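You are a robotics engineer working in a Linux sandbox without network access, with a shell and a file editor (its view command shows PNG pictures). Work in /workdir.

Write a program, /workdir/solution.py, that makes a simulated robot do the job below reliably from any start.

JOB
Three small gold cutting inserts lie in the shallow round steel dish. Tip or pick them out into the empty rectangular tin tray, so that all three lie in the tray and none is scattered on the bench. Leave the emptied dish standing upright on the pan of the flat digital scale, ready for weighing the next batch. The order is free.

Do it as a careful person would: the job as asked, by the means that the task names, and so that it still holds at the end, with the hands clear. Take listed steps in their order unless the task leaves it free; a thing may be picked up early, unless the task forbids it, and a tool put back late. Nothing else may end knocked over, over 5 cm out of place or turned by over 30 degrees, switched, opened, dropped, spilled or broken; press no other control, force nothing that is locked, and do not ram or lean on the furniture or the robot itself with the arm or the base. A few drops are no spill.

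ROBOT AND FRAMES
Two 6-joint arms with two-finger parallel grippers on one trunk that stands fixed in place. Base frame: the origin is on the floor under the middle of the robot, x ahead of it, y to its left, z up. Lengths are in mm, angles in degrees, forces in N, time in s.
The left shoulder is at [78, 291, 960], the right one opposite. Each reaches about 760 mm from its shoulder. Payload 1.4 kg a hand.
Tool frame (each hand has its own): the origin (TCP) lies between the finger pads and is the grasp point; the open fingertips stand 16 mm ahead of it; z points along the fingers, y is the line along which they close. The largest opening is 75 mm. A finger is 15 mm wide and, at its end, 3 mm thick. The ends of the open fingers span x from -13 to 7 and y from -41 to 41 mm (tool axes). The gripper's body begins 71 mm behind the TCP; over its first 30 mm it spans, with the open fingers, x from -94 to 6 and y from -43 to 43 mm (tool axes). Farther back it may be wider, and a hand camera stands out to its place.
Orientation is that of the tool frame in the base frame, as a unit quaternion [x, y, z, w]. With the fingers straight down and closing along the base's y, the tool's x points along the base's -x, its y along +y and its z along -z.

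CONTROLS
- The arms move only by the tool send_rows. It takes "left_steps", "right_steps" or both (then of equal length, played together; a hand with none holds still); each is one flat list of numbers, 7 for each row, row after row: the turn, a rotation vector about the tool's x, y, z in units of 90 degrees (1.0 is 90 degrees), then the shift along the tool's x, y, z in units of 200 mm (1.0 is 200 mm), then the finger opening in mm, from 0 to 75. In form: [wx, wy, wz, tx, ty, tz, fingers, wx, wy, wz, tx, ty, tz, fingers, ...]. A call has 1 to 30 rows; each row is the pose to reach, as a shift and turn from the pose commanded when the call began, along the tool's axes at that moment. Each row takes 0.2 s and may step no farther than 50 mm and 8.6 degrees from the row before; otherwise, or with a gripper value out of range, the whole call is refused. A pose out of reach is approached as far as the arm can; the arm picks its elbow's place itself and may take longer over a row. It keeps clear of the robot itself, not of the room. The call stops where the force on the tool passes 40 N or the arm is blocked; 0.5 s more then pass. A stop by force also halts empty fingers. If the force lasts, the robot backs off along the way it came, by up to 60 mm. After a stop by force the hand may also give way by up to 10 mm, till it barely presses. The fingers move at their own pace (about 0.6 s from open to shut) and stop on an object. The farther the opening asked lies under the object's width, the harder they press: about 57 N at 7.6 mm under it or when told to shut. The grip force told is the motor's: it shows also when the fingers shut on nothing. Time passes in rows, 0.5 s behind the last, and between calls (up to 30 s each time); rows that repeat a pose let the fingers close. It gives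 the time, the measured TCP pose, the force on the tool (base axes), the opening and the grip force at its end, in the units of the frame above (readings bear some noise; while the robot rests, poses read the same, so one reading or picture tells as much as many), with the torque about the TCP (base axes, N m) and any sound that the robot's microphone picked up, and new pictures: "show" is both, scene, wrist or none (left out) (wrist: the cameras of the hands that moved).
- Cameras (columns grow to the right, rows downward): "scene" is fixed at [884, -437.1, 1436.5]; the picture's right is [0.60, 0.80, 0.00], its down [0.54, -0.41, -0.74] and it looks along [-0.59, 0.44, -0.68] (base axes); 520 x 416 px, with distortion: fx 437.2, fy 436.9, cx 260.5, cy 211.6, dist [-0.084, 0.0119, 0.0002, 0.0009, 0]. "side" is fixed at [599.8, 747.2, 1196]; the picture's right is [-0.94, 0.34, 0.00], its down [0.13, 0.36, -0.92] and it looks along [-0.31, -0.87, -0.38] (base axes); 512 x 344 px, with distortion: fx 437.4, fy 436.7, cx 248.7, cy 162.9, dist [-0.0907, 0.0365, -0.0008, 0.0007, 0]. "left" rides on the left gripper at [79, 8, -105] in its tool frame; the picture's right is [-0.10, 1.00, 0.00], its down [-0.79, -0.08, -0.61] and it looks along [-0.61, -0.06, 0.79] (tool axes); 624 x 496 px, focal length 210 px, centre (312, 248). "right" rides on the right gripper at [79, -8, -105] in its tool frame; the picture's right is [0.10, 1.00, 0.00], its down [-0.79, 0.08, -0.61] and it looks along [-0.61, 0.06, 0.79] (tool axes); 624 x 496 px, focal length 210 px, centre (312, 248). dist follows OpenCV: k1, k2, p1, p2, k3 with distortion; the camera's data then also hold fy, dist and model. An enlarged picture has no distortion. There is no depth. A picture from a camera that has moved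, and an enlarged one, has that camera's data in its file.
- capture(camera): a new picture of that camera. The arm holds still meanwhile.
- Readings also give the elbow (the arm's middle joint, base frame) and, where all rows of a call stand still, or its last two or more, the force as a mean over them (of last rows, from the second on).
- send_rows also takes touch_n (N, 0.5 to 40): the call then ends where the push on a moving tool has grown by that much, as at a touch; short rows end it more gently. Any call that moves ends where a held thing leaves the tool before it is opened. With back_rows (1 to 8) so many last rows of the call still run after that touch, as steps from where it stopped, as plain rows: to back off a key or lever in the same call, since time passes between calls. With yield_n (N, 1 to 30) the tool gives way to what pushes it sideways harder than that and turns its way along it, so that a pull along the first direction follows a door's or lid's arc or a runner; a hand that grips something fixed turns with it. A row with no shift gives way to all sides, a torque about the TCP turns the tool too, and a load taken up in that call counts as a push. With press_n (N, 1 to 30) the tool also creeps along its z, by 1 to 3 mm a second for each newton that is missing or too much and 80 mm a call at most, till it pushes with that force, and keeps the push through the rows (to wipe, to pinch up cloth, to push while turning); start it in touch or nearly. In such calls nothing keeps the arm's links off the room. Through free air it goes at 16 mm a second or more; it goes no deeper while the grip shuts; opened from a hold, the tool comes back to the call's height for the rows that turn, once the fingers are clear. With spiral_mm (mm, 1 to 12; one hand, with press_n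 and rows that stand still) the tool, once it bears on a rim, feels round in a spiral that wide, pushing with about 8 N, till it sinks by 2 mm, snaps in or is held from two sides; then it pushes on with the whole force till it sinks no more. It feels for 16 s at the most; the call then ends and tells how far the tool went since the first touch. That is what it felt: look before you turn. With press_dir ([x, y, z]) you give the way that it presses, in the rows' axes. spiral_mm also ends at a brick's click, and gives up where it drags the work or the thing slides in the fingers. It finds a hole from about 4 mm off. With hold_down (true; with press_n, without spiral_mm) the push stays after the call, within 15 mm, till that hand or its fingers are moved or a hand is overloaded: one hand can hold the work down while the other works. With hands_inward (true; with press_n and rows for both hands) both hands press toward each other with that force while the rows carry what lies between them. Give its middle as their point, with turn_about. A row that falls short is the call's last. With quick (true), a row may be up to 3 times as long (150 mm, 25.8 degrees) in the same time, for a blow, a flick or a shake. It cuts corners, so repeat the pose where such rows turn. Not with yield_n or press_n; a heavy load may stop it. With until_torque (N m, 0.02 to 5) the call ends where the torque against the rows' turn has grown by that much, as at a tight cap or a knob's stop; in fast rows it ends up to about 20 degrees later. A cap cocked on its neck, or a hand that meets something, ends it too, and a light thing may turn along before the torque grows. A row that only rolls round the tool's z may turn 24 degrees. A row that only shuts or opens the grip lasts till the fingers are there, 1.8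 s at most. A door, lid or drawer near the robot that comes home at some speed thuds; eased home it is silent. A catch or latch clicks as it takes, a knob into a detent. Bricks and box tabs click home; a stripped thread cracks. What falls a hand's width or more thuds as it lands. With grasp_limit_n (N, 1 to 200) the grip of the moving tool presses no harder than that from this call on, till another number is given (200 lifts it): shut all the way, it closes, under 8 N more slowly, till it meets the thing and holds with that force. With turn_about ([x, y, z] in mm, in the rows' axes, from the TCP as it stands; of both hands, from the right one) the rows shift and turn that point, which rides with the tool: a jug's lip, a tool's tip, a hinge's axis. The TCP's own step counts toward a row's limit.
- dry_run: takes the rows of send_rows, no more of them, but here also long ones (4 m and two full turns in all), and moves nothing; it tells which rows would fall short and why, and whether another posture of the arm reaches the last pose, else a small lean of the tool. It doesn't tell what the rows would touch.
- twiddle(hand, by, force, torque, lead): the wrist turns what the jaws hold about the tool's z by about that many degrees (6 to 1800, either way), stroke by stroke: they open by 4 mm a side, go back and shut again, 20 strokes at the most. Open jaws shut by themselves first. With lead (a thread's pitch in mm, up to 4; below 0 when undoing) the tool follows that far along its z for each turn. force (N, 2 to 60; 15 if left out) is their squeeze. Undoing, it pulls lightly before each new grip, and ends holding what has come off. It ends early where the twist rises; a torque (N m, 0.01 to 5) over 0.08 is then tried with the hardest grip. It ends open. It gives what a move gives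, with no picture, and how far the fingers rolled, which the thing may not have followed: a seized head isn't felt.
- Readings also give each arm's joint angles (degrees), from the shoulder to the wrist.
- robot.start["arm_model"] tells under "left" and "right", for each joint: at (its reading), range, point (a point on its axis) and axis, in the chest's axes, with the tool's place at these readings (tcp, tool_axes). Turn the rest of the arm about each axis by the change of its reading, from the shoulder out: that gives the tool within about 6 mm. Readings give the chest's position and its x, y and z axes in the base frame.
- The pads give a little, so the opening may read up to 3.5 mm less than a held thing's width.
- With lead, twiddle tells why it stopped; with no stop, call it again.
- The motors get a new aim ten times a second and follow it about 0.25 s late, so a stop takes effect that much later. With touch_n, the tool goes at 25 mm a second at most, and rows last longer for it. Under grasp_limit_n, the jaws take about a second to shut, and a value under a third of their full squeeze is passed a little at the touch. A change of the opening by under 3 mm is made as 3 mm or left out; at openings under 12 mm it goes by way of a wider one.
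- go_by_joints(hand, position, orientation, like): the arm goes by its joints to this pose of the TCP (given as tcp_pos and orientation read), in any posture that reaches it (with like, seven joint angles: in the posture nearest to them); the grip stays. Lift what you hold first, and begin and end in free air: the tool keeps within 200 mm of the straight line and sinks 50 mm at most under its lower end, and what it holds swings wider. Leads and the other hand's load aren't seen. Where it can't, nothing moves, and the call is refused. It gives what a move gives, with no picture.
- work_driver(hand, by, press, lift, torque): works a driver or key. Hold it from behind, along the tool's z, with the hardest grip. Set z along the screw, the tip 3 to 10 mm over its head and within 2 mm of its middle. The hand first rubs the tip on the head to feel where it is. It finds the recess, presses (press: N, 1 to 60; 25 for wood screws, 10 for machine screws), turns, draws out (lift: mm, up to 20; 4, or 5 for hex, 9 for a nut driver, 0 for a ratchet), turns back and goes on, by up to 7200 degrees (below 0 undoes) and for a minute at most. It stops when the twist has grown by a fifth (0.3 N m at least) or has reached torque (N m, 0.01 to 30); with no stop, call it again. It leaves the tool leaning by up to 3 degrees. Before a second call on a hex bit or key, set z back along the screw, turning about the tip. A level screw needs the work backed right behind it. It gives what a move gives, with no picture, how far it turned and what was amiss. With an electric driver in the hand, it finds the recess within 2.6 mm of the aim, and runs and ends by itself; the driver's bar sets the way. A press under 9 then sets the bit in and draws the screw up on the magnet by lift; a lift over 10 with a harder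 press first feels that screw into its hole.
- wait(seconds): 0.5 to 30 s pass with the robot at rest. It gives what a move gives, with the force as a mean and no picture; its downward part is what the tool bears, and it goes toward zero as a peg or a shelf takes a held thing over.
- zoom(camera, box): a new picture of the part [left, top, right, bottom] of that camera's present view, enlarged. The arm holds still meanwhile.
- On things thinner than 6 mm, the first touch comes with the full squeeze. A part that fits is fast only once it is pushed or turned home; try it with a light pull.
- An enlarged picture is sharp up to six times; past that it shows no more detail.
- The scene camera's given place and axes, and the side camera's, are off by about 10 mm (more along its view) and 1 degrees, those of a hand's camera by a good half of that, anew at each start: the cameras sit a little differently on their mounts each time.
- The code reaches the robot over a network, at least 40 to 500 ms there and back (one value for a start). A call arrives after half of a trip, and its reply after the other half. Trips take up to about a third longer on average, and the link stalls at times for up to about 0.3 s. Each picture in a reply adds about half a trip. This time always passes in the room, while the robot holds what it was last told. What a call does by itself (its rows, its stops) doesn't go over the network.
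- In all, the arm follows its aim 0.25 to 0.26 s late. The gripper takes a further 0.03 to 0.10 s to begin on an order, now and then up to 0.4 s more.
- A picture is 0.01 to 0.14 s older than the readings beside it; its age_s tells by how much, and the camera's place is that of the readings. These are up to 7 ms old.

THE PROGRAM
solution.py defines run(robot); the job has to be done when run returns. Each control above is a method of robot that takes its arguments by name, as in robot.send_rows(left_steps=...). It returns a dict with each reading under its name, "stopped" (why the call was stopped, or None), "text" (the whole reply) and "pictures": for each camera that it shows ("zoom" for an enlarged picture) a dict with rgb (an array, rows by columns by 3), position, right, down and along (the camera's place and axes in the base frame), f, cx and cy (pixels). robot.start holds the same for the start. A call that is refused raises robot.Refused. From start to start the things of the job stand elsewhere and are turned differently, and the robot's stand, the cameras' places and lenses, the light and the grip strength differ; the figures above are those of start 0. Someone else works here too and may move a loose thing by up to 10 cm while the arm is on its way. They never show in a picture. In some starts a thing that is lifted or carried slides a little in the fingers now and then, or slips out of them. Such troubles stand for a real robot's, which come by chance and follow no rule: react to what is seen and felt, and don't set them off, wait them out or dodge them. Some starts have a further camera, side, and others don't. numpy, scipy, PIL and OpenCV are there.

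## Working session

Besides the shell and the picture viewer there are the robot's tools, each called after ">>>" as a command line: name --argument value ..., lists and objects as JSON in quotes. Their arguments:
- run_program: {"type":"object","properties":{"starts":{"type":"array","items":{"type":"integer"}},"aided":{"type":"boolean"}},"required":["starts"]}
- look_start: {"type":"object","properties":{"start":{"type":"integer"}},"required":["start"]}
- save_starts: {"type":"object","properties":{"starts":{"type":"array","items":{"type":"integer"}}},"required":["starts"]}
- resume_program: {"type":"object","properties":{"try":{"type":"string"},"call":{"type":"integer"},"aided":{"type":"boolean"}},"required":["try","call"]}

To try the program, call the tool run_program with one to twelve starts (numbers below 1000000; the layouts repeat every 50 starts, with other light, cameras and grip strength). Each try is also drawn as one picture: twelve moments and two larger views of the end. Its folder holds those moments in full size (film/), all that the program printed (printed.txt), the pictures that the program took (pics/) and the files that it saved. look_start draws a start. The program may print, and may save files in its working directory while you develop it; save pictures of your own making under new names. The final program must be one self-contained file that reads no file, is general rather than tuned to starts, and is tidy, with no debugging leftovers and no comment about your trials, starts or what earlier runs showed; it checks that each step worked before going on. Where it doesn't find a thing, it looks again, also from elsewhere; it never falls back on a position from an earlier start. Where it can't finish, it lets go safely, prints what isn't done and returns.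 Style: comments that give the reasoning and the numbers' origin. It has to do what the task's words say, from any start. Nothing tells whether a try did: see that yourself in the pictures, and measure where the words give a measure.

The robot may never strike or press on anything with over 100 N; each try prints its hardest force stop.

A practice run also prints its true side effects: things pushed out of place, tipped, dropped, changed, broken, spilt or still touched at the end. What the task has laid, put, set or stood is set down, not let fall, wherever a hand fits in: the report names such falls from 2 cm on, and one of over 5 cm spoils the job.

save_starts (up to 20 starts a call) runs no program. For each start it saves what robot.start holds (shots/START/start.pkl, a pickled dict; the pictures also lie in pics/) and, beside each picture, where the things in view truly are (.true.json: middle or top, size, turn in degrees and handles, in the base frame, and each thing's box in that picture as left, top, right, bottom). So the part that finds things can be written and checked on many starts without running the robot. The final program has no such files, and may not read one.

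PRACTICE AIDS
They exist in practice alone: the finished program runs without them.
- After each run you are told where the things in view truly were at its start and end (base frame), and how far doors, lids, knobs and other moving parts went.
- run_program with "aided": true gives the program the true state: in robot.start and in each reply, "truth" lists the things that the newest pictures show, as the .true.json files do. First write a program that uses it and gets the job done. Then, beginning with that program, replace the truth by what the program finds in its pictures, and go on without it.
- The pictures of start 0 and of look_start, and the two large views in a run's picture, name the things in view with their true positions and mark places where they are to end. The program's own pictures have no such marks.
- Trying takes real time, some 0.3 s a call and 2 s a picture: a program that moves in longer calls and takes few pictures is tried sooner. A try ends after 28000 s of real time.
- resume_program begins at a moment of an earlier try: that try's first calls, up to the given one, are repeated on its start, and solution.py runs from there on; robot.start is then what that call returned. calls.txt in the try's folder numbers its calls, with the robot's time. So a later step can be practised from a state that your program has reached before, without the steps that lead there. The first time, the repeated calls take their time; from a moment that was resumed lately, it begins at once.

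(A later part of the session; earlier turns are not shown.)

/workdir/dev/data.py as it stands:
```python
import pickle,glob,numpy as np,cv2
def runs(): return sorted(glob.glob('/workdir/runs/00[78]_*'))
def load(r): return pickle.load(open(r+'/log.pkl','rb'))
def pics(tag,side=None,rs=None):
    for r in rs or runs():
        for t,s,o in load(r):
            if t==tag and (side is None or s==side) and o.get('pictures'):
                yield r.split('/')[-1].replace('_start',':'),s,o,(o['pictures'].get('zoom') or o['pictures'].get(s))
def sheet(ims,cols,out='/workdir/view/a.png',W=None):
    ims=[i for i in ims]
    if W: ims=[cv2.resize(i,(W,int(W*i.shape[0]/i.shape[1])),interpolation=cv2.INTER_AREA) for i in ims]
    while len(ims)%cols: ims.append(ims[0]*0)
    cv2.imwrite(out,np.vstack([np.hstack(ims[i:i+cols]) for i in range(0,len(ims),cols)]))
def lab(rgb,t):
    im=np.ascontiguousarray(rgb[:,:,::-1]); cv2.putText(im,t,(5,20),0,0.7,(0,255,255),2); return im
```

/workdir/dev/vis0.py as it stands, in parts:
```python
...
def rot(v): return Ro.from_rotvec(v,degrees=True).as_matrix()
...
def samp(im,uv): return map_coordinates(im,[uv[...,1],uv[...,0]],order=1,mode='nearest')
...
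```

View /workdir/view/a.png

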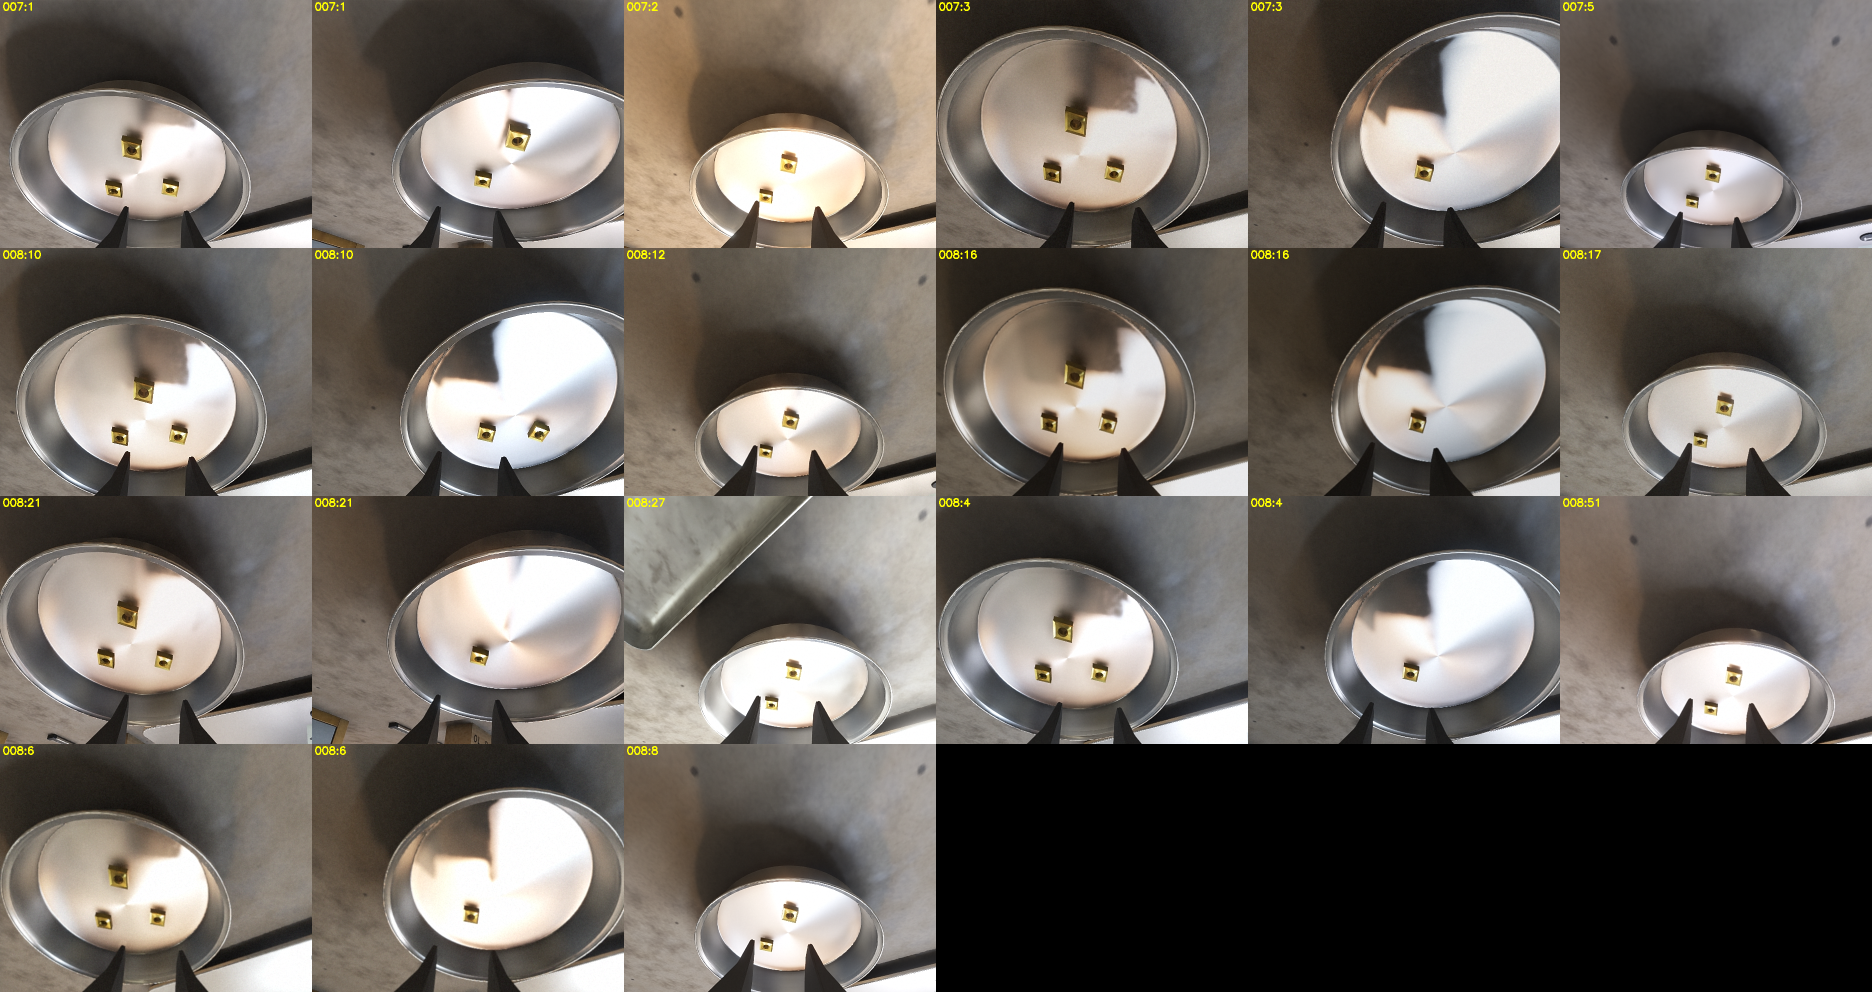

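View /workdir/view/b.png

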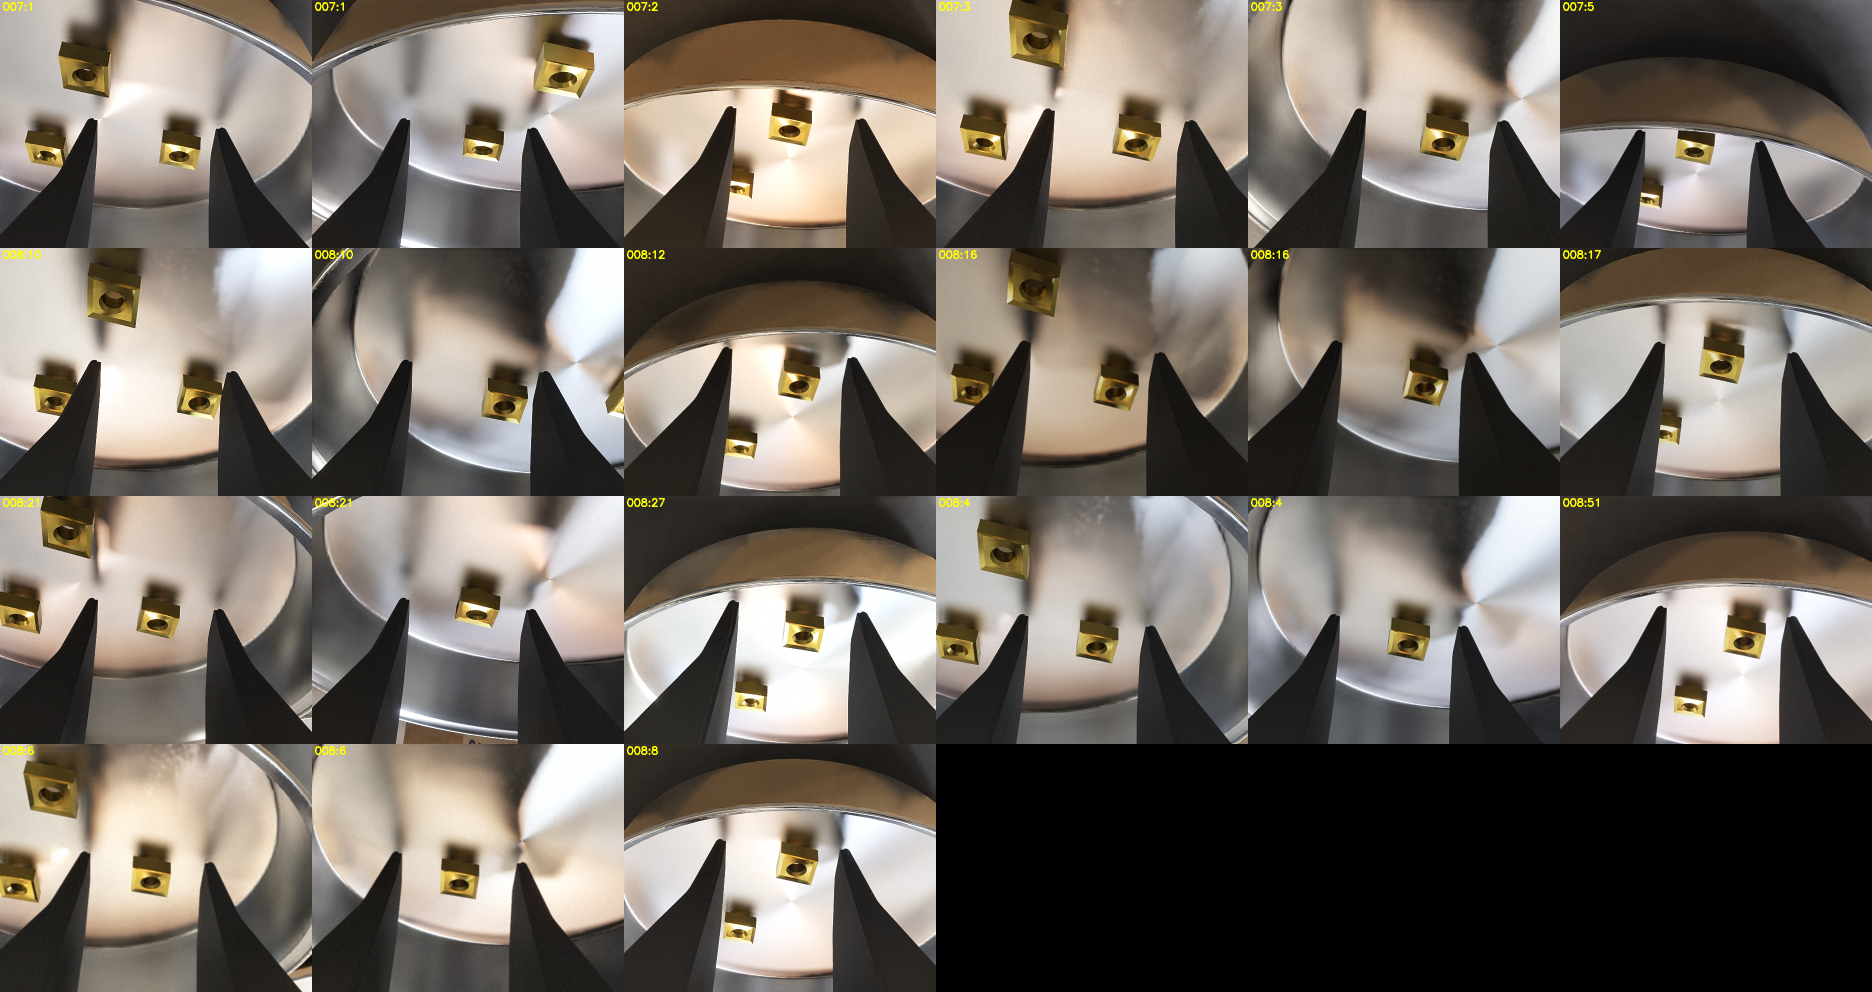

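View /workdir/view/c.png

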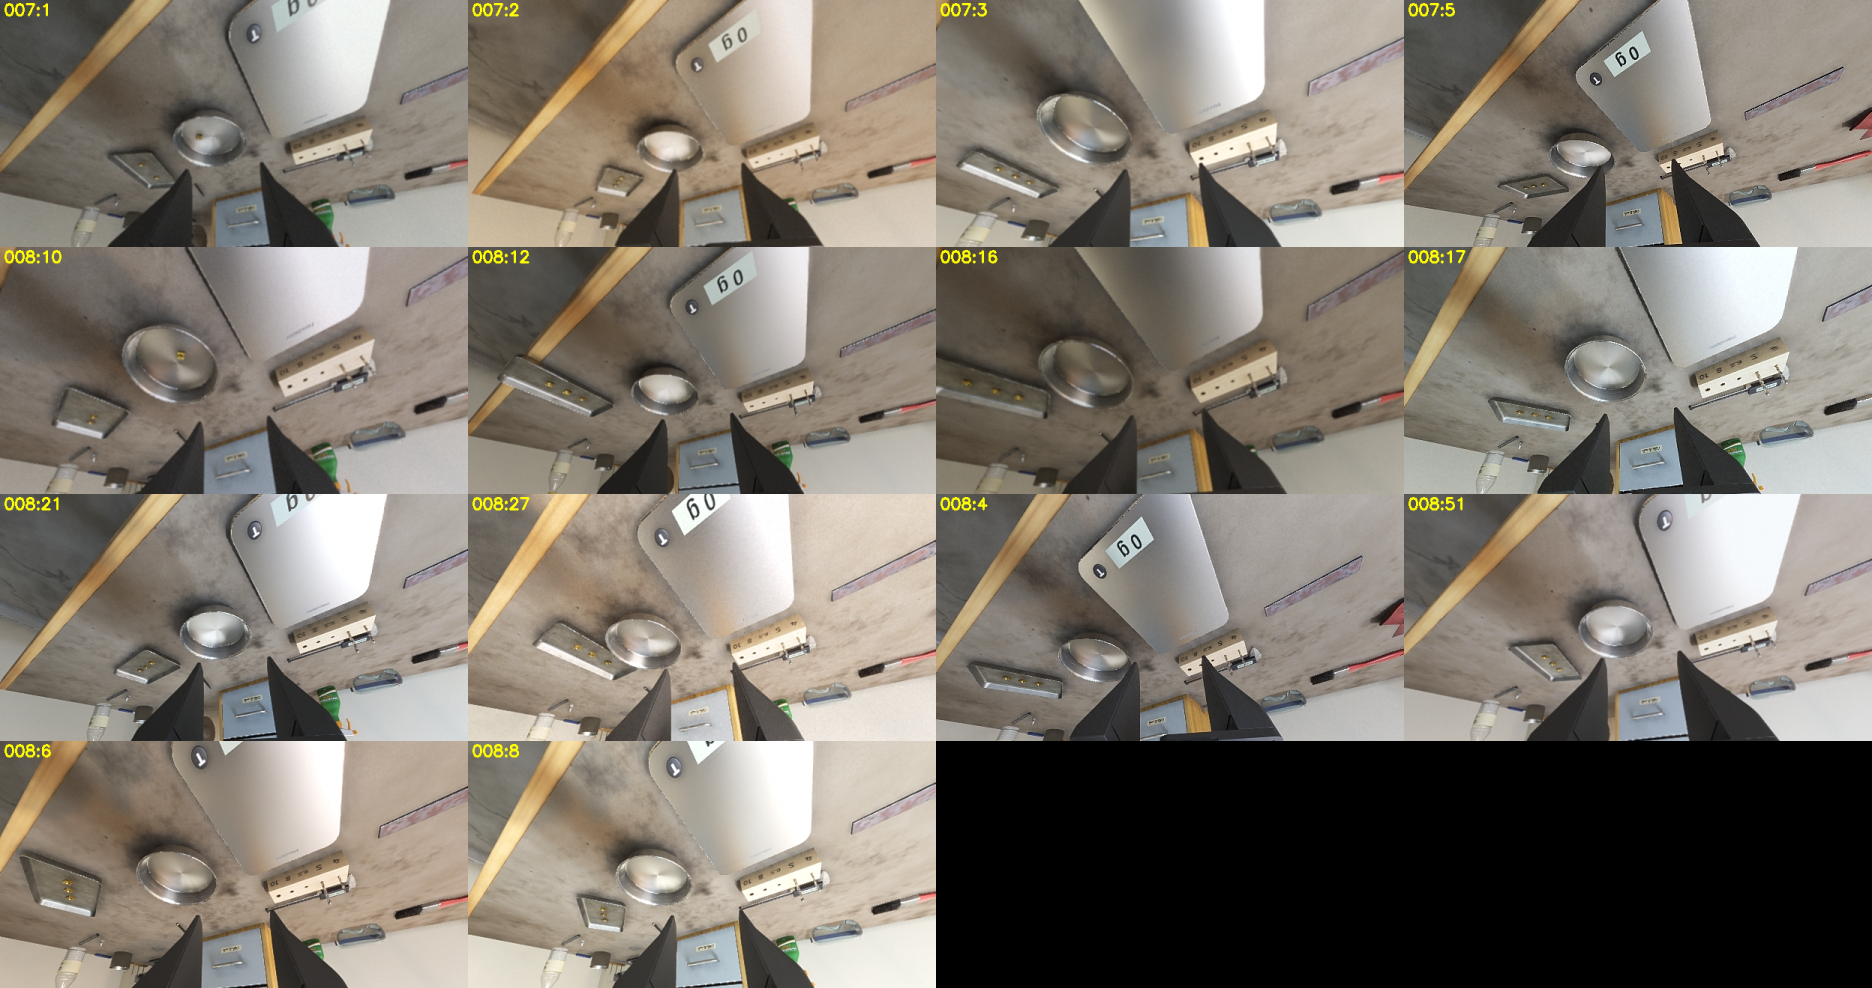

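```bash
cd /workdir; python3 -c "
import sys; sys.path.insert(0,'dev')
from data import *
rs=runs()[4:10]
ims=[]
for t,s in (('tray','right'),('rimhover','left'),('lift2','left'),('overscale','left'),('survey2','left')):
    L=[lab(p['rgb'][:400],n+' '+t) for n,s,o,p in pics(t,s,rs)]
    if t=='tray': L=L[1::3]
    ims+=L[:5]
sheet(ims,5,'view/a.png',380)
"
```

```text
(no output)
```

View /workdir/view/a.png

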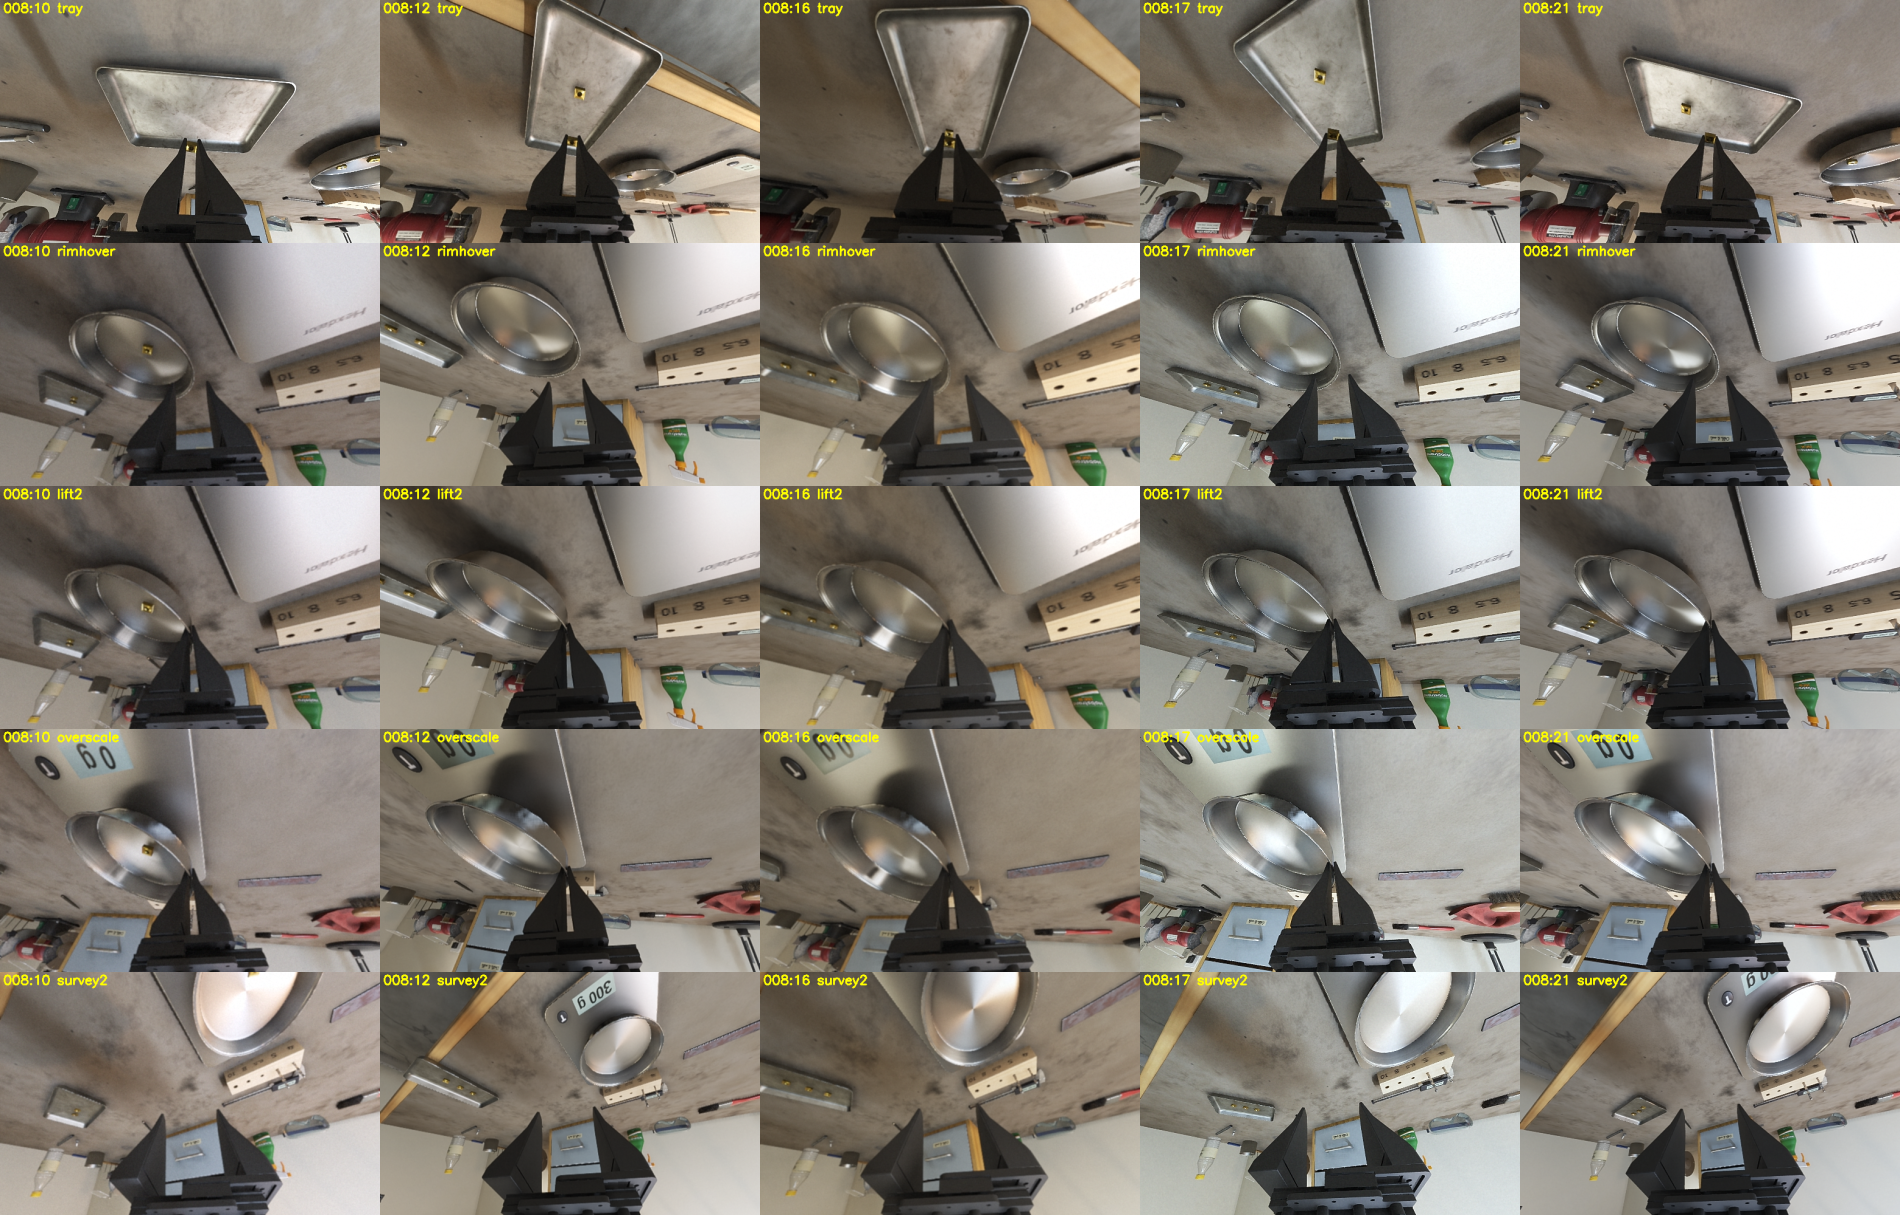

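```bash
cd /workdir; python3 -c "
import sys; sys.path.insert(0,'dev')
from data import *
L=list(pics('tips'))
ims=[]
for n,s,o,p in [L[i] for i in (0,1,13,23)]:
    g=(np.clip(p['rgb'][80:330]/255.,0,1)**0.6*255).astype(np.uint8)
    ims.append(cv2.resize(lab(g,n+s),None,fx=1.5,fy=1.5,interpolation=cv2.INTER_CUBIC)); print(n,s,p['f'],p['cx'],p['cy'],o[s+'_width'],list(p.keys()))
sheet(ims,2,'view/a.png')
L=list(pics('heldz'))
sheet([lab((np.clip(p['rgb'][100:400,150:480]/255.,0,1)**0.6*255).astype(np.uint8),n) for n,s,o,p in L[:10]],5,'view/b.png')
"
```

```text
007:1 right 729.0 312.0 235.9 60.0 ['position', 'right', 'down', 'along', 'f', 'cx', 'cy', 'age_s', 'rgb']
007:1 left 729.0 312.0 235.9 60.0 ['position', 'right', 'down', 'along', 'f', 'cx', 'cy', 'age_s', 'rgb']
008:16 left 729.0 312.0 235.9 60.1 ['position', 'right', 'down', 'along', 'f', 'cx', 'cy', 'age_s', 'rgb']
008:51 left 729.0 312.0 235.9 60.0 ['position', 'right', 'down', 'along', 'f', 'cx', 'cy', 'age_s', 'rgb']
```

View /workdir/view/a.png

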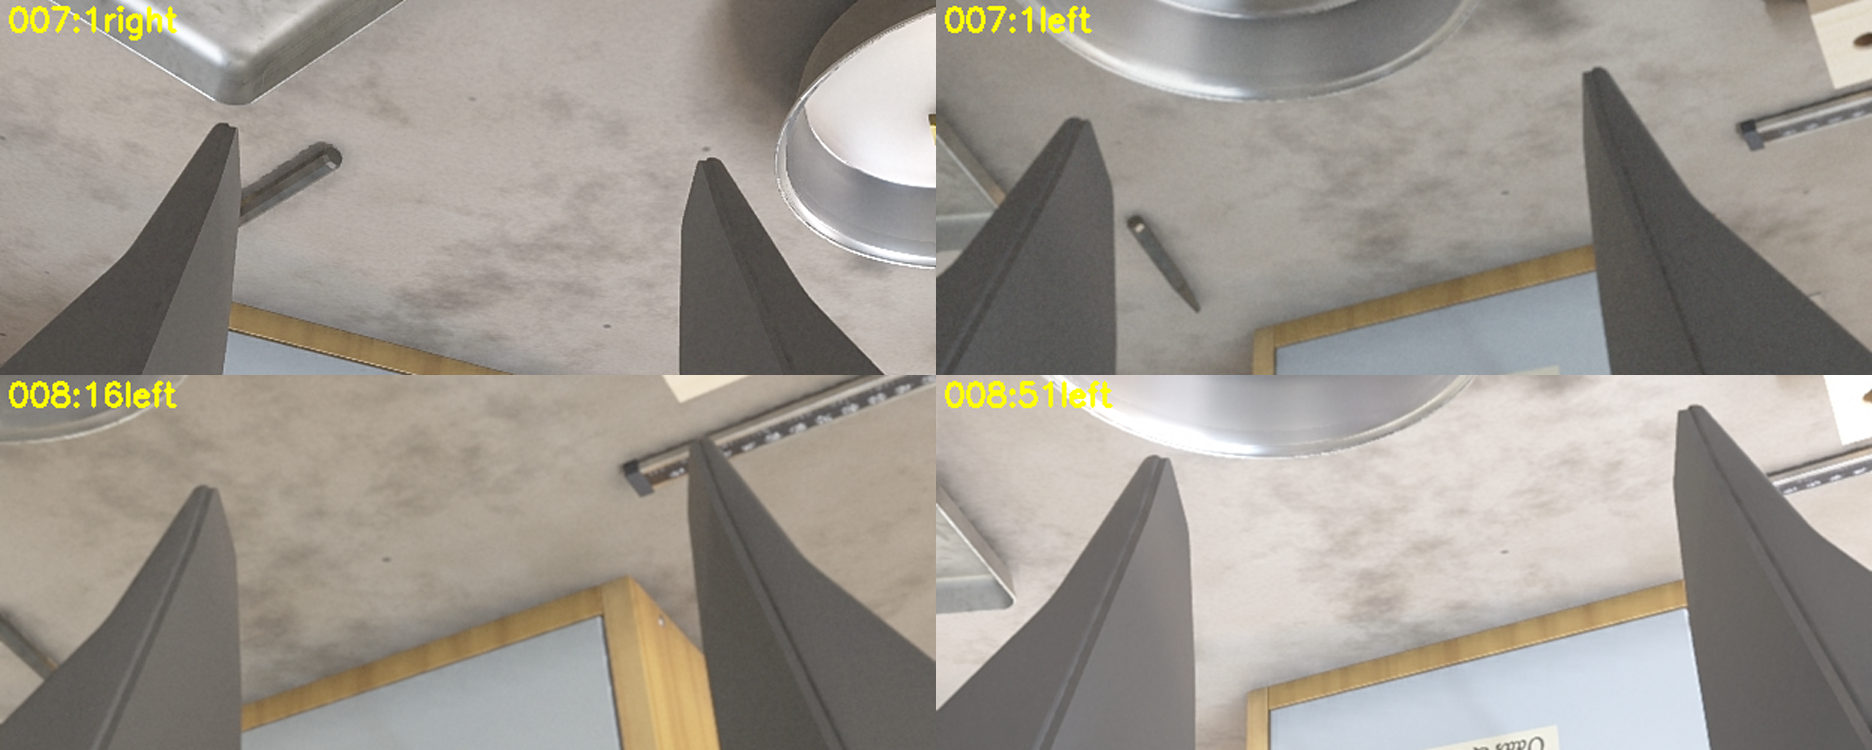

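View /workdir/view/b.png

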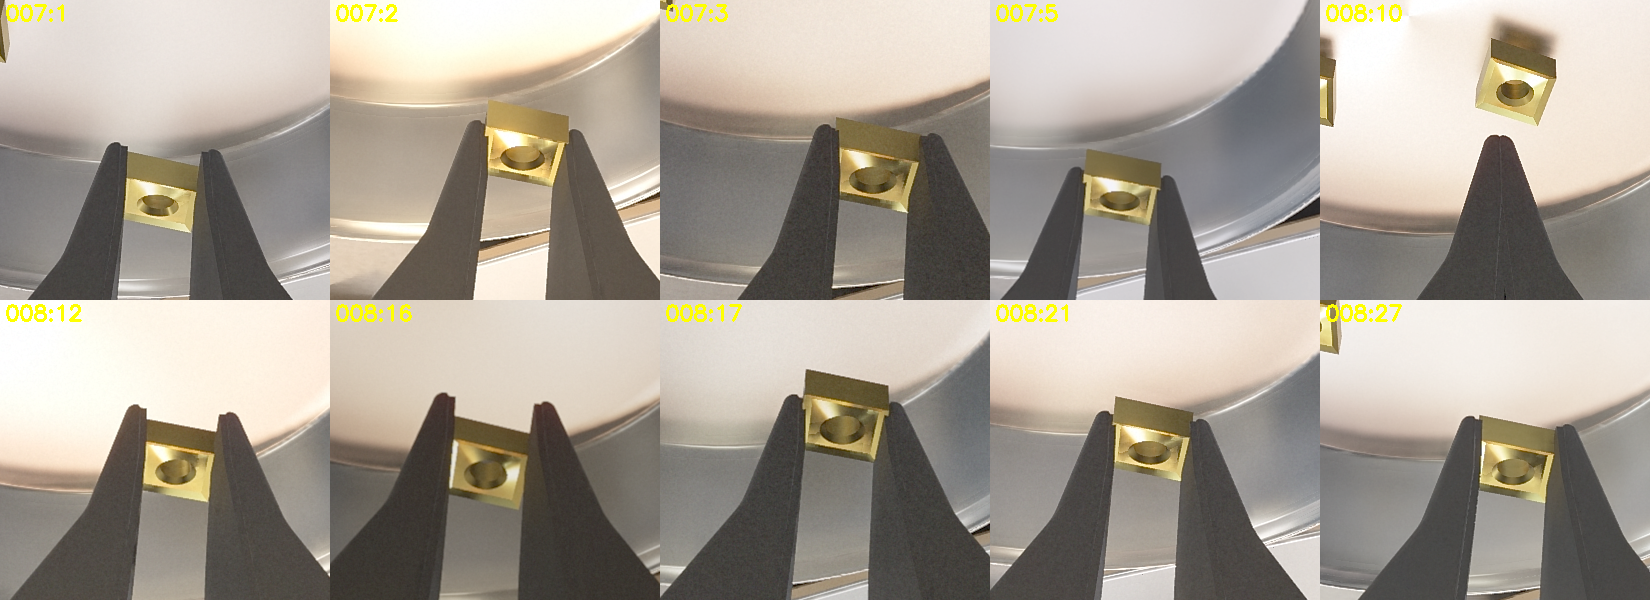

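```bash
cd /workdir; cat > dev/fingerfit.py <<'EOF'
import sys; sys.path.insert(0,'dev')
from data import *
from vis0 import rot,samp,Ro
from scipy.optimize import least_squares
np.set_printoptions(precision=2,suppress=True,linewidth=200)
L=list(pics('tips'))
def cam(s,o,p):
    R=Ro.from_quat(o[s+'_orientation']).as_matrix()
    return R.T@(np.array(p['position'])-o[s+'_tcp_pos']), np.array([p['right'],p['down'],p['along']])@R
n,s,o,p=L[1]; c,A=cam(s,o,p); print(c,A)
def back(u,y):
    d=np.array([(u[0]-p['cx'])/p['f'],(u[1]-p['cy'])/p['f'],1])@A; return c+d*(y-c[1])/d[1]
for u,y in (((101.3,160),-30),((118,206.7),-30),((120,326.7),-30),((431,128),30),((434,180),30),((449,326),30),((32.7,252),-39),((502,209),39)): print(u,back(u,y))
def outline(sh,w):
    P=np.array([[sh[0],0,-12],[sh[1],0,sh[2]],[sh[3],0,sh[4]],[sh[3],3,sh[4]],[6,sh[5],-8]])
    out=[]
    for sg in (1,-1):
        Q=(P+[0,w/2,0])*[1,sg,1]
        if sg<0: Q=Q[::-1]
        for a,b in zip(Q[:-1],Q[1:]):
            k=max(2,int(np.linalg.norm(b-a)))
            for t in (np.arange(k)+.5)/k: out.append([a+t*(b-a),a+(t+.01)*(b-a)])
    return np.array(out)
def proj(P,x,c,A,p):
    d=(P-c-x[:3])@(rot([0,0,x[3]])@A).T
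    return d[...,:2]/d[...,2:]*p['f']+[p['cx']-.5,p['cy']-.5]
def G(rgb,s):
    g=np.log(cv2.GaussianBlur(rgb.astype(np.float32).mean(2),(0,0),s)+12)
    return cv2.Sobel(g,cv2.CV_32F,1,0)/8,cv2.Sobel(g,cv2.CV_32F,0,1)/8
sh=np.array([-12,-5,16,4,13,8.]); X=[]
cams=[cam(s,o,p) for n,s,o,p in L]
for (n,s,o,p),(c,A) in zip(L,cams):
    g=G(p['rgb'],3); P=outline(sh,60); u=proj(P,np.zeros(4),c,A,p); t=u[:,1]-u[:,0]; t/=np.linalg.norm(t,axis=1)[:,None]; N=t[:,::-1]*[1,-1]
    r=np.arange(-14,14.1,1); T=np.stack(np.meshgrid(r,r,r[::2]),-1).reshape(-1,3)@A
    d=(P[None,:,0]-c-T[:,None])@A.T; U=d[...,:2]/d[...,2:]*p['f']+[p['cx']-.5,p['cy']-.5]
    e=samp(g[0],U)*N[:,0]+samp(g[1],U)*N[:,1]; sc=(e/(abs(e)+.03)).mean(1)
    X.append(np.r_[T[sc.argmax()],0]); print(n,s,X[-1],sc.max(),sc.min())
X=np.array(X); Gs=[G(p['rgb'],1.2) for n,s,o,p in L]
for Rg in (10,8,6,4,3,3,2):
    obs=[]
    for (n,s,o,p),(c,A),x,g in zip(L,cams,X,Gs):
        u=proj(outline(sh,60),x,c,A,p); t=u[:,1]-u[:,0]; t/=np.linalg.norm(t,axis=1)[:,None]; N=t[:,::-1]*[1,-1]
        r=np.arange(-Rg,Rg+.1,.25); U=u[:,:1]+r[None,:,None]*N[:,None]; e=samp(g[0],U)*N[:,:1]+samp(g[1],U)*N[:,1:]
        obs.append((U[np.arange(len(U)),e.argmax(1)],N))
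    sh0=sh.copy(); P0=outline(sh0,60)
    dP=[ (lambda q:(q-P0)/1e-4 if q.shape==P0.shape else 0*P0)(outline(sh0+1e-4*np.eye(6)[i],60)) for i in range(6)]
    def res(v):
        P=(P0+np.tensordot(v[:6]-sh0,dP,1))[:,0]; X=v[6:].reshape(-1,4)
        return np.concatenate([((proj(P,x,c,A,l[3])-U)*N).sum(1) for l,(c,A),x,(U,N) in zip(L,cams,X,obs)]+[X[:,:3].mean(0)*.5,(v[:6]-sh0)*.3,[(v[3]-4)*5,(v[4]-13)*5]])
    r=least_squares(res,np.r_[sh,X.ravel()],loss='soft_l1',f_scale=.7,max_nfev=12); sh=r.x[:6]; X=r.x[6:].reshape(-1,4)
    print(Rg,sh,np.median(abs(r.fun)),X.mean(0),X.std(0))
for l,x in zip(L,X): print(l[0],l[1],x)
pickle.dump({(l[0],l[1]):x for l,x in zip(L,X)},open('dev/mounts.pkl','wb'))
ims=[]
for i in (0,1,13,23):
    n,s,o,p=L[i]; im=cv2.resize(lab((np.clip(p['rgb'][80:330]/255.,0,1)**0.6*255).astype(np.uint8),n),None,fx=1.5,fy=1.5)
    for u in proj(outline(sh,60)[:,0],X[i],*cams[i],p): cv2.circle(im,(int((u[0]+.5)*1.5),int((u[1]+.5-80)*1.5)),1,(0,0,255),-1)
    ims.append(im)
sheet(ims,2)
EOF
python3 dev/fingerfit.py
```

```text
[  79.06    6.8  -106.41] [[-0.1   1.    0.  ]
 [-0.79 -0.08 -0.61]
 [-0.61 -0.06  0.79]]
(101.3, 160) [ 25.08 -30.   -13.97]
(118, 206.7) [ 16.05 -30.   -13.29]
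(120, 326.7) [  3.49 -30.   -27.18]
(431, 128) [-24.9   30.    74.04]
(434, 180) [-37.81  30.    67.09]
(449, 326) [-64.04  30.    34.99]
(32.7, 252) [ 18.19 -39.   -26.13]
(502, 209) [-17.41  39.    23.4 ]
007:1 right [ 4.01 -0.39 -1.94  0.  ] 0.49644601099399804 -0.18163472664747193
007:1 left [-6.53  8.4   5.73  0.  ] 0.5435281657276719 -0.15789133474060812
007:2 right [ 1.25 -4.15 -3.78  0.  ] 0.5084294916407014 -0.22702028904361862
007:2 left [  3.63  -6.67 -10.36   0.  ] 0.5742186650013097 -0.18498315592905937
007:3 right [-5.63 -7.48  6.36  0.  ] 0.4646777232912757 -0.195274628636295
007:3 left [-5.04  5.53  4.13  0.  ] 0.49062742901962797 -0.15067329190769457
007:5 right [13.85  4.68 -7.37  0.  ] 0.5084073530478036 -0.20962571783323772
007:5 left [-4.99  1.52  1.32  0.  ] 0.4803510942931888 -0.21193690151778727
008:10 right [-1.74 -0.83  3.78  0.  ] 0.47930969253171674 -0.20059570897179688
008:10 left [ 6.54 -0.37 -5.1   0.  ] 0.5567391106386647 -0.1809820015156341
008:12 right [  1.86  -3.2  -10.97   0.  ] 0.557376950017374 -0.22917116010642255
008:12 left [ 2.38  5.26 -5.35  0.  ] 0.5812094901401292 -0.17089930473554063
008:16 right [-4.72  0.45 -3.68  0.  ] 0.5334632522336531 -0.19627574397941105
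008:16 left [-3.24  0.68 -2.45  0.  ] 0.4888999570885011 -0.2300945471198295
008:17 right [-3.79 -2.65 -5.26  0.  ] 0.49723912372903484 -0.1978722514349312
008:17 left [-1.2  -3.13 -6.22  0.  ] 0.5769857780388139 -0.16935396284278253
008:21 right [ 2.51 -0.25 -8.16  0.  ] 0.5039442061983669 -0.18612347969685272
008:21 left [-1.49 -0.15 -6.23  0.  ] 0.5463353964841323 -0.16352526645638676
008:27 right [ 1.69 -4.17 -5.98  0.  ] 0.5508578279800478 -0.21232262061842555
008:27 left [ 6.26  2.64 -5.09  0.  ] 0.49490579366765536 -0.2015179090319349
008:4 right [ 6.39  2.38 -7.91  0.  ] 0.5198852840776329 -0.15500114758419054
008:4 left [ 1.64  1.17 -8.77  0.  ] 0.5268276831379741 -0.15427770925205092
008:51 right [ 1.35 -3.15 -3.78  0.  ] 0.4861756324340797 -0.18755514964754003
008:51 left [-9.57 -4.94 -0.16  0.  ] 0.4925957297217793 -0.13883317799617878
008:6 right [  5.22   2.5  -11.33   0.  ] 0.5540107891649748 -0.21592722881356274
008:6 left [ 0.81 -0.93  5.61  0.  ] 0.48289979434228925 -0.22588588761661277
008:8 right [  2.49  -1.25 -13.16   0.  ] 0.5420747287966102 -0.20317703230639436
008:8 left [ 5.71 -4.46 -3.53  0.  ] 0.5216513685157237 -0.15575649621683252
10 [-19.88  -3.43  12.3    6.25  11.6    6.5 ] 0.3629495537708354 [ 0.54 -0.49 -3.56 -0.1 ] [5.02 3.69 5.01 0.31]
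8 [-25.43  -5.59  12.37   5.1   12.64   5.88] 0.3294552555642432 [-0.62 -0.49 -3.19 -0.16] [4.93 3.68 4.93 0.39]
6 [-25.86  -6.59  12.62   4.74  13.04   5.68] 0.35537899545423135 [-0.97 -0.5  -2.83 -0.15] [4.92 3.67 4.91 0.42]
4 [-25.73  -6.8   12.46   4.65  13.02   5.62] 0.3291620685428943 [-1.03 -0.5  -2.91 -0.13] [4.92 3.67 4.93 0.43]
3 [-25.7   -6.8   12.37   4.67  13.02   5.63] 0.31109496222137484 [-1.   -0.5  -2.94 -0.13] [4.92 3.67 4.92 0.43]
3 [-25.74  -6.84  12.37   4.65  13.02   5.61] 0.27925283902173115 [-1.02 -0.5  -2.94 -0.13] [4.92 3.67 4.92 0.43]
2 [-25.7   -6.82  12.33   4.67  13.02   5.63] 0.2752846990125128 [-0.99 -0.5  -2.95 -0.12] [4.92 3.67 4.92 0.43]
007:1 right [ 2.21 -0.27 -1.96 -0.59]
007:1 left [-7.99  8.25  4.61 -0.65]
007:2 right [-0.76 -3.94 -3.76  0.63]
007:2 left [ 1.55 -6.97 -8.19 -0.14]
007:3 right [-7.25 -6.75  7.58  0.36]
007:3 left [-6.61  5.68  4.48 -0.18]
007:5 right [12.59  4.88 -9.13  0.73]
007:5 left [-6.32  1.02 -1.11 -0.42]
008:10 right [-3.32 -1.25  3.55 -0.06]
008:10 left [ 4.8  -0.25 -3.5  -0.24]
008:12 right [ 0.02 -2.9  -9.43 -0.24]
008:12 left [ 0.83  5.18 -3.94 -0.73]
008:16 right [-6.48  0.17 -0.96  0.09]
008:16 left [-5.36  0.35 -1.34 -0.61]
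008:17 right [-5.16 -2.12 -3.08 -0.38]
008:17 left [-2.58 -3.38 -5.41 -0.17]
008:21 right [ 0.58 -0.14 -7.59  0.09]
008:21 left [-3.05 -0.22 -3.92 -0.12]
008:27 right [-0.34 -4.46 -5.96  0.36]
008:27 left [ 4.5   2.05 -4.38 -0.73]
008:4 right [ 3.37  2.14 -3.31  0.42]
008:4 left [ 0.18  0.97 -7.46 -0.64]
008:51 right [ 0.04 -3.47 -2.53 -0.3 ]
008:51 left [-11.21  -4.57   4.14  -0.57]
008:6 right [ 3.15  2.81 -8.56  0.23]
008:6 left [-0.72 -1.04  4.69  0.55]
008:8 right [  0.75  -0.91 -12.44  -0.42]
008:8 left [ 4.8  -4.98 -3.77  0.24]
```

```bash
cd /workdir; python3 - <<'EOF'
import sys; sys.path.insert(0,'dev')
from data import *
from vis0 import rot,samp,Ro
np.set_printoptions(precision=3,suppress=True,linewidth=200)
def cam(s,o,p):
    R=Ro.from_quat(o[s+'_orientation']).as_matrix()
    return R.T@(np.array(p['position'])-o[s+'_tcp_pos']), np.array([p['right'],p['down'],p['along']])@R
for r in runs()[:6]:
    L=load(r); st=L[0][2]
    for s in('left','right'): 
        c,A=cam(s,st,st['pictures'][s]); print(s,c,A.ravel(),st['pictures'][s]['f'])
for t in ('survey','tips','hoverz','lowz','tray','rimhover','rimlow'):
    C=np.array([cam(s,o,p)[0]*[1,1 if s=='left' else -1,1] for n,s,o,p in pics(t)]); print(t,C.mean(0),C.std(0),abs(C-[79,8,-105]).max(0))
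EOF
```

```text
left [  80.204    7.102 -106.093] [-0.097  0.995  0.001 -0.787 -0.076 -0.613 -0.61  -0.06   0.79 ] 210.3
right [  79.475   -7.941 -104.5  ] [ 0.098  0.995  0.001 -0.787  0.078 -0.611 -0.608  0.059  0.791] 210.3
left [  78.248    7.507 -105.832] [-0.097  0.995 -0.001 -0.788 -0.078 -0.611 -0.608 -0.059  0.792] 210.3
right [  79.009   -7.473 -104.489] [ 0.098  0.995  0.001 -0.787  0.078 -0.612 -0.609  0.059  0.791] 210.3
left [  78.301    6.981 -105.535] [-0.098  0.995 -0.001 -0.787 -0.078 -0.612 -0.609 -0.059  0.791] 210.3
right [  79.109   -8.207 -104.428] [ 0.097  0.995 -0.001 -0.788  0.076 -0.611 -0.608  0.06   0.792] 210.3
left [  79.194    6.793 -105.863] [-0.098  0.995 -0.    -0.786 -0.077 -0.613 -0.61  -0.06   0.79 ] 210.3
right [  79.24    -8.259 -104.394] [ 0.096  0.995 -0.002 -0.787  0.074 -0.613 -0.61   0.06   0.79 ] 210.3
left [  78.395    7.197 -105.958] [-0.095  0.995 -0.001 -0.787 -0.076 -0.612 -0.609 -0.057  0.791] 210.3
right [  79.116   -7.972 -104.496] [ 0.099  0.995 -0.    -0.788  0.078 -0.611 -0.608  0.061  0.792] 210.3
left [  79.83     6.651 -105.866] [-0.096  0.995  0.001 -0.787 -0.076 -0.612 -0.61  -0.06   0.791] 210.3
right [  79.683   -8.225 -104.368] [ 0.098  0.995 -0.    -0.787  0.077 -0.613 -0.61   0.06   0.79 ] 210.3
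survey [  78.895    7.903 -104.934] [0.694 0.574 0.693] [1.618 1.262 1.41 ]
tips [  78.882    7.86  -104.944] [0.718 0.566 0.694] [1.617 1.262 1.41 ]
hoverz [  79.437    7.824 -104.397] [0.303 0.382 0.219] [1.094 1.433 1.535]
lowz [  79.398    7.877 -104.346] [0.276 0.315 0.209] [0.946 0.797 1.058]
tray [  79.264    7.81  -104.342] [0.297 0.288 0.187] [0.84  0.962 0.976]
rimhover [  78.582    7.627 -105.532] [0.855 0.669 0.305] [1.533 1.319 1.124]
rimlow [  78.595    7.597 -105.503] [0.845 0.873 0.244] [1.451 1.869 0.931]
```

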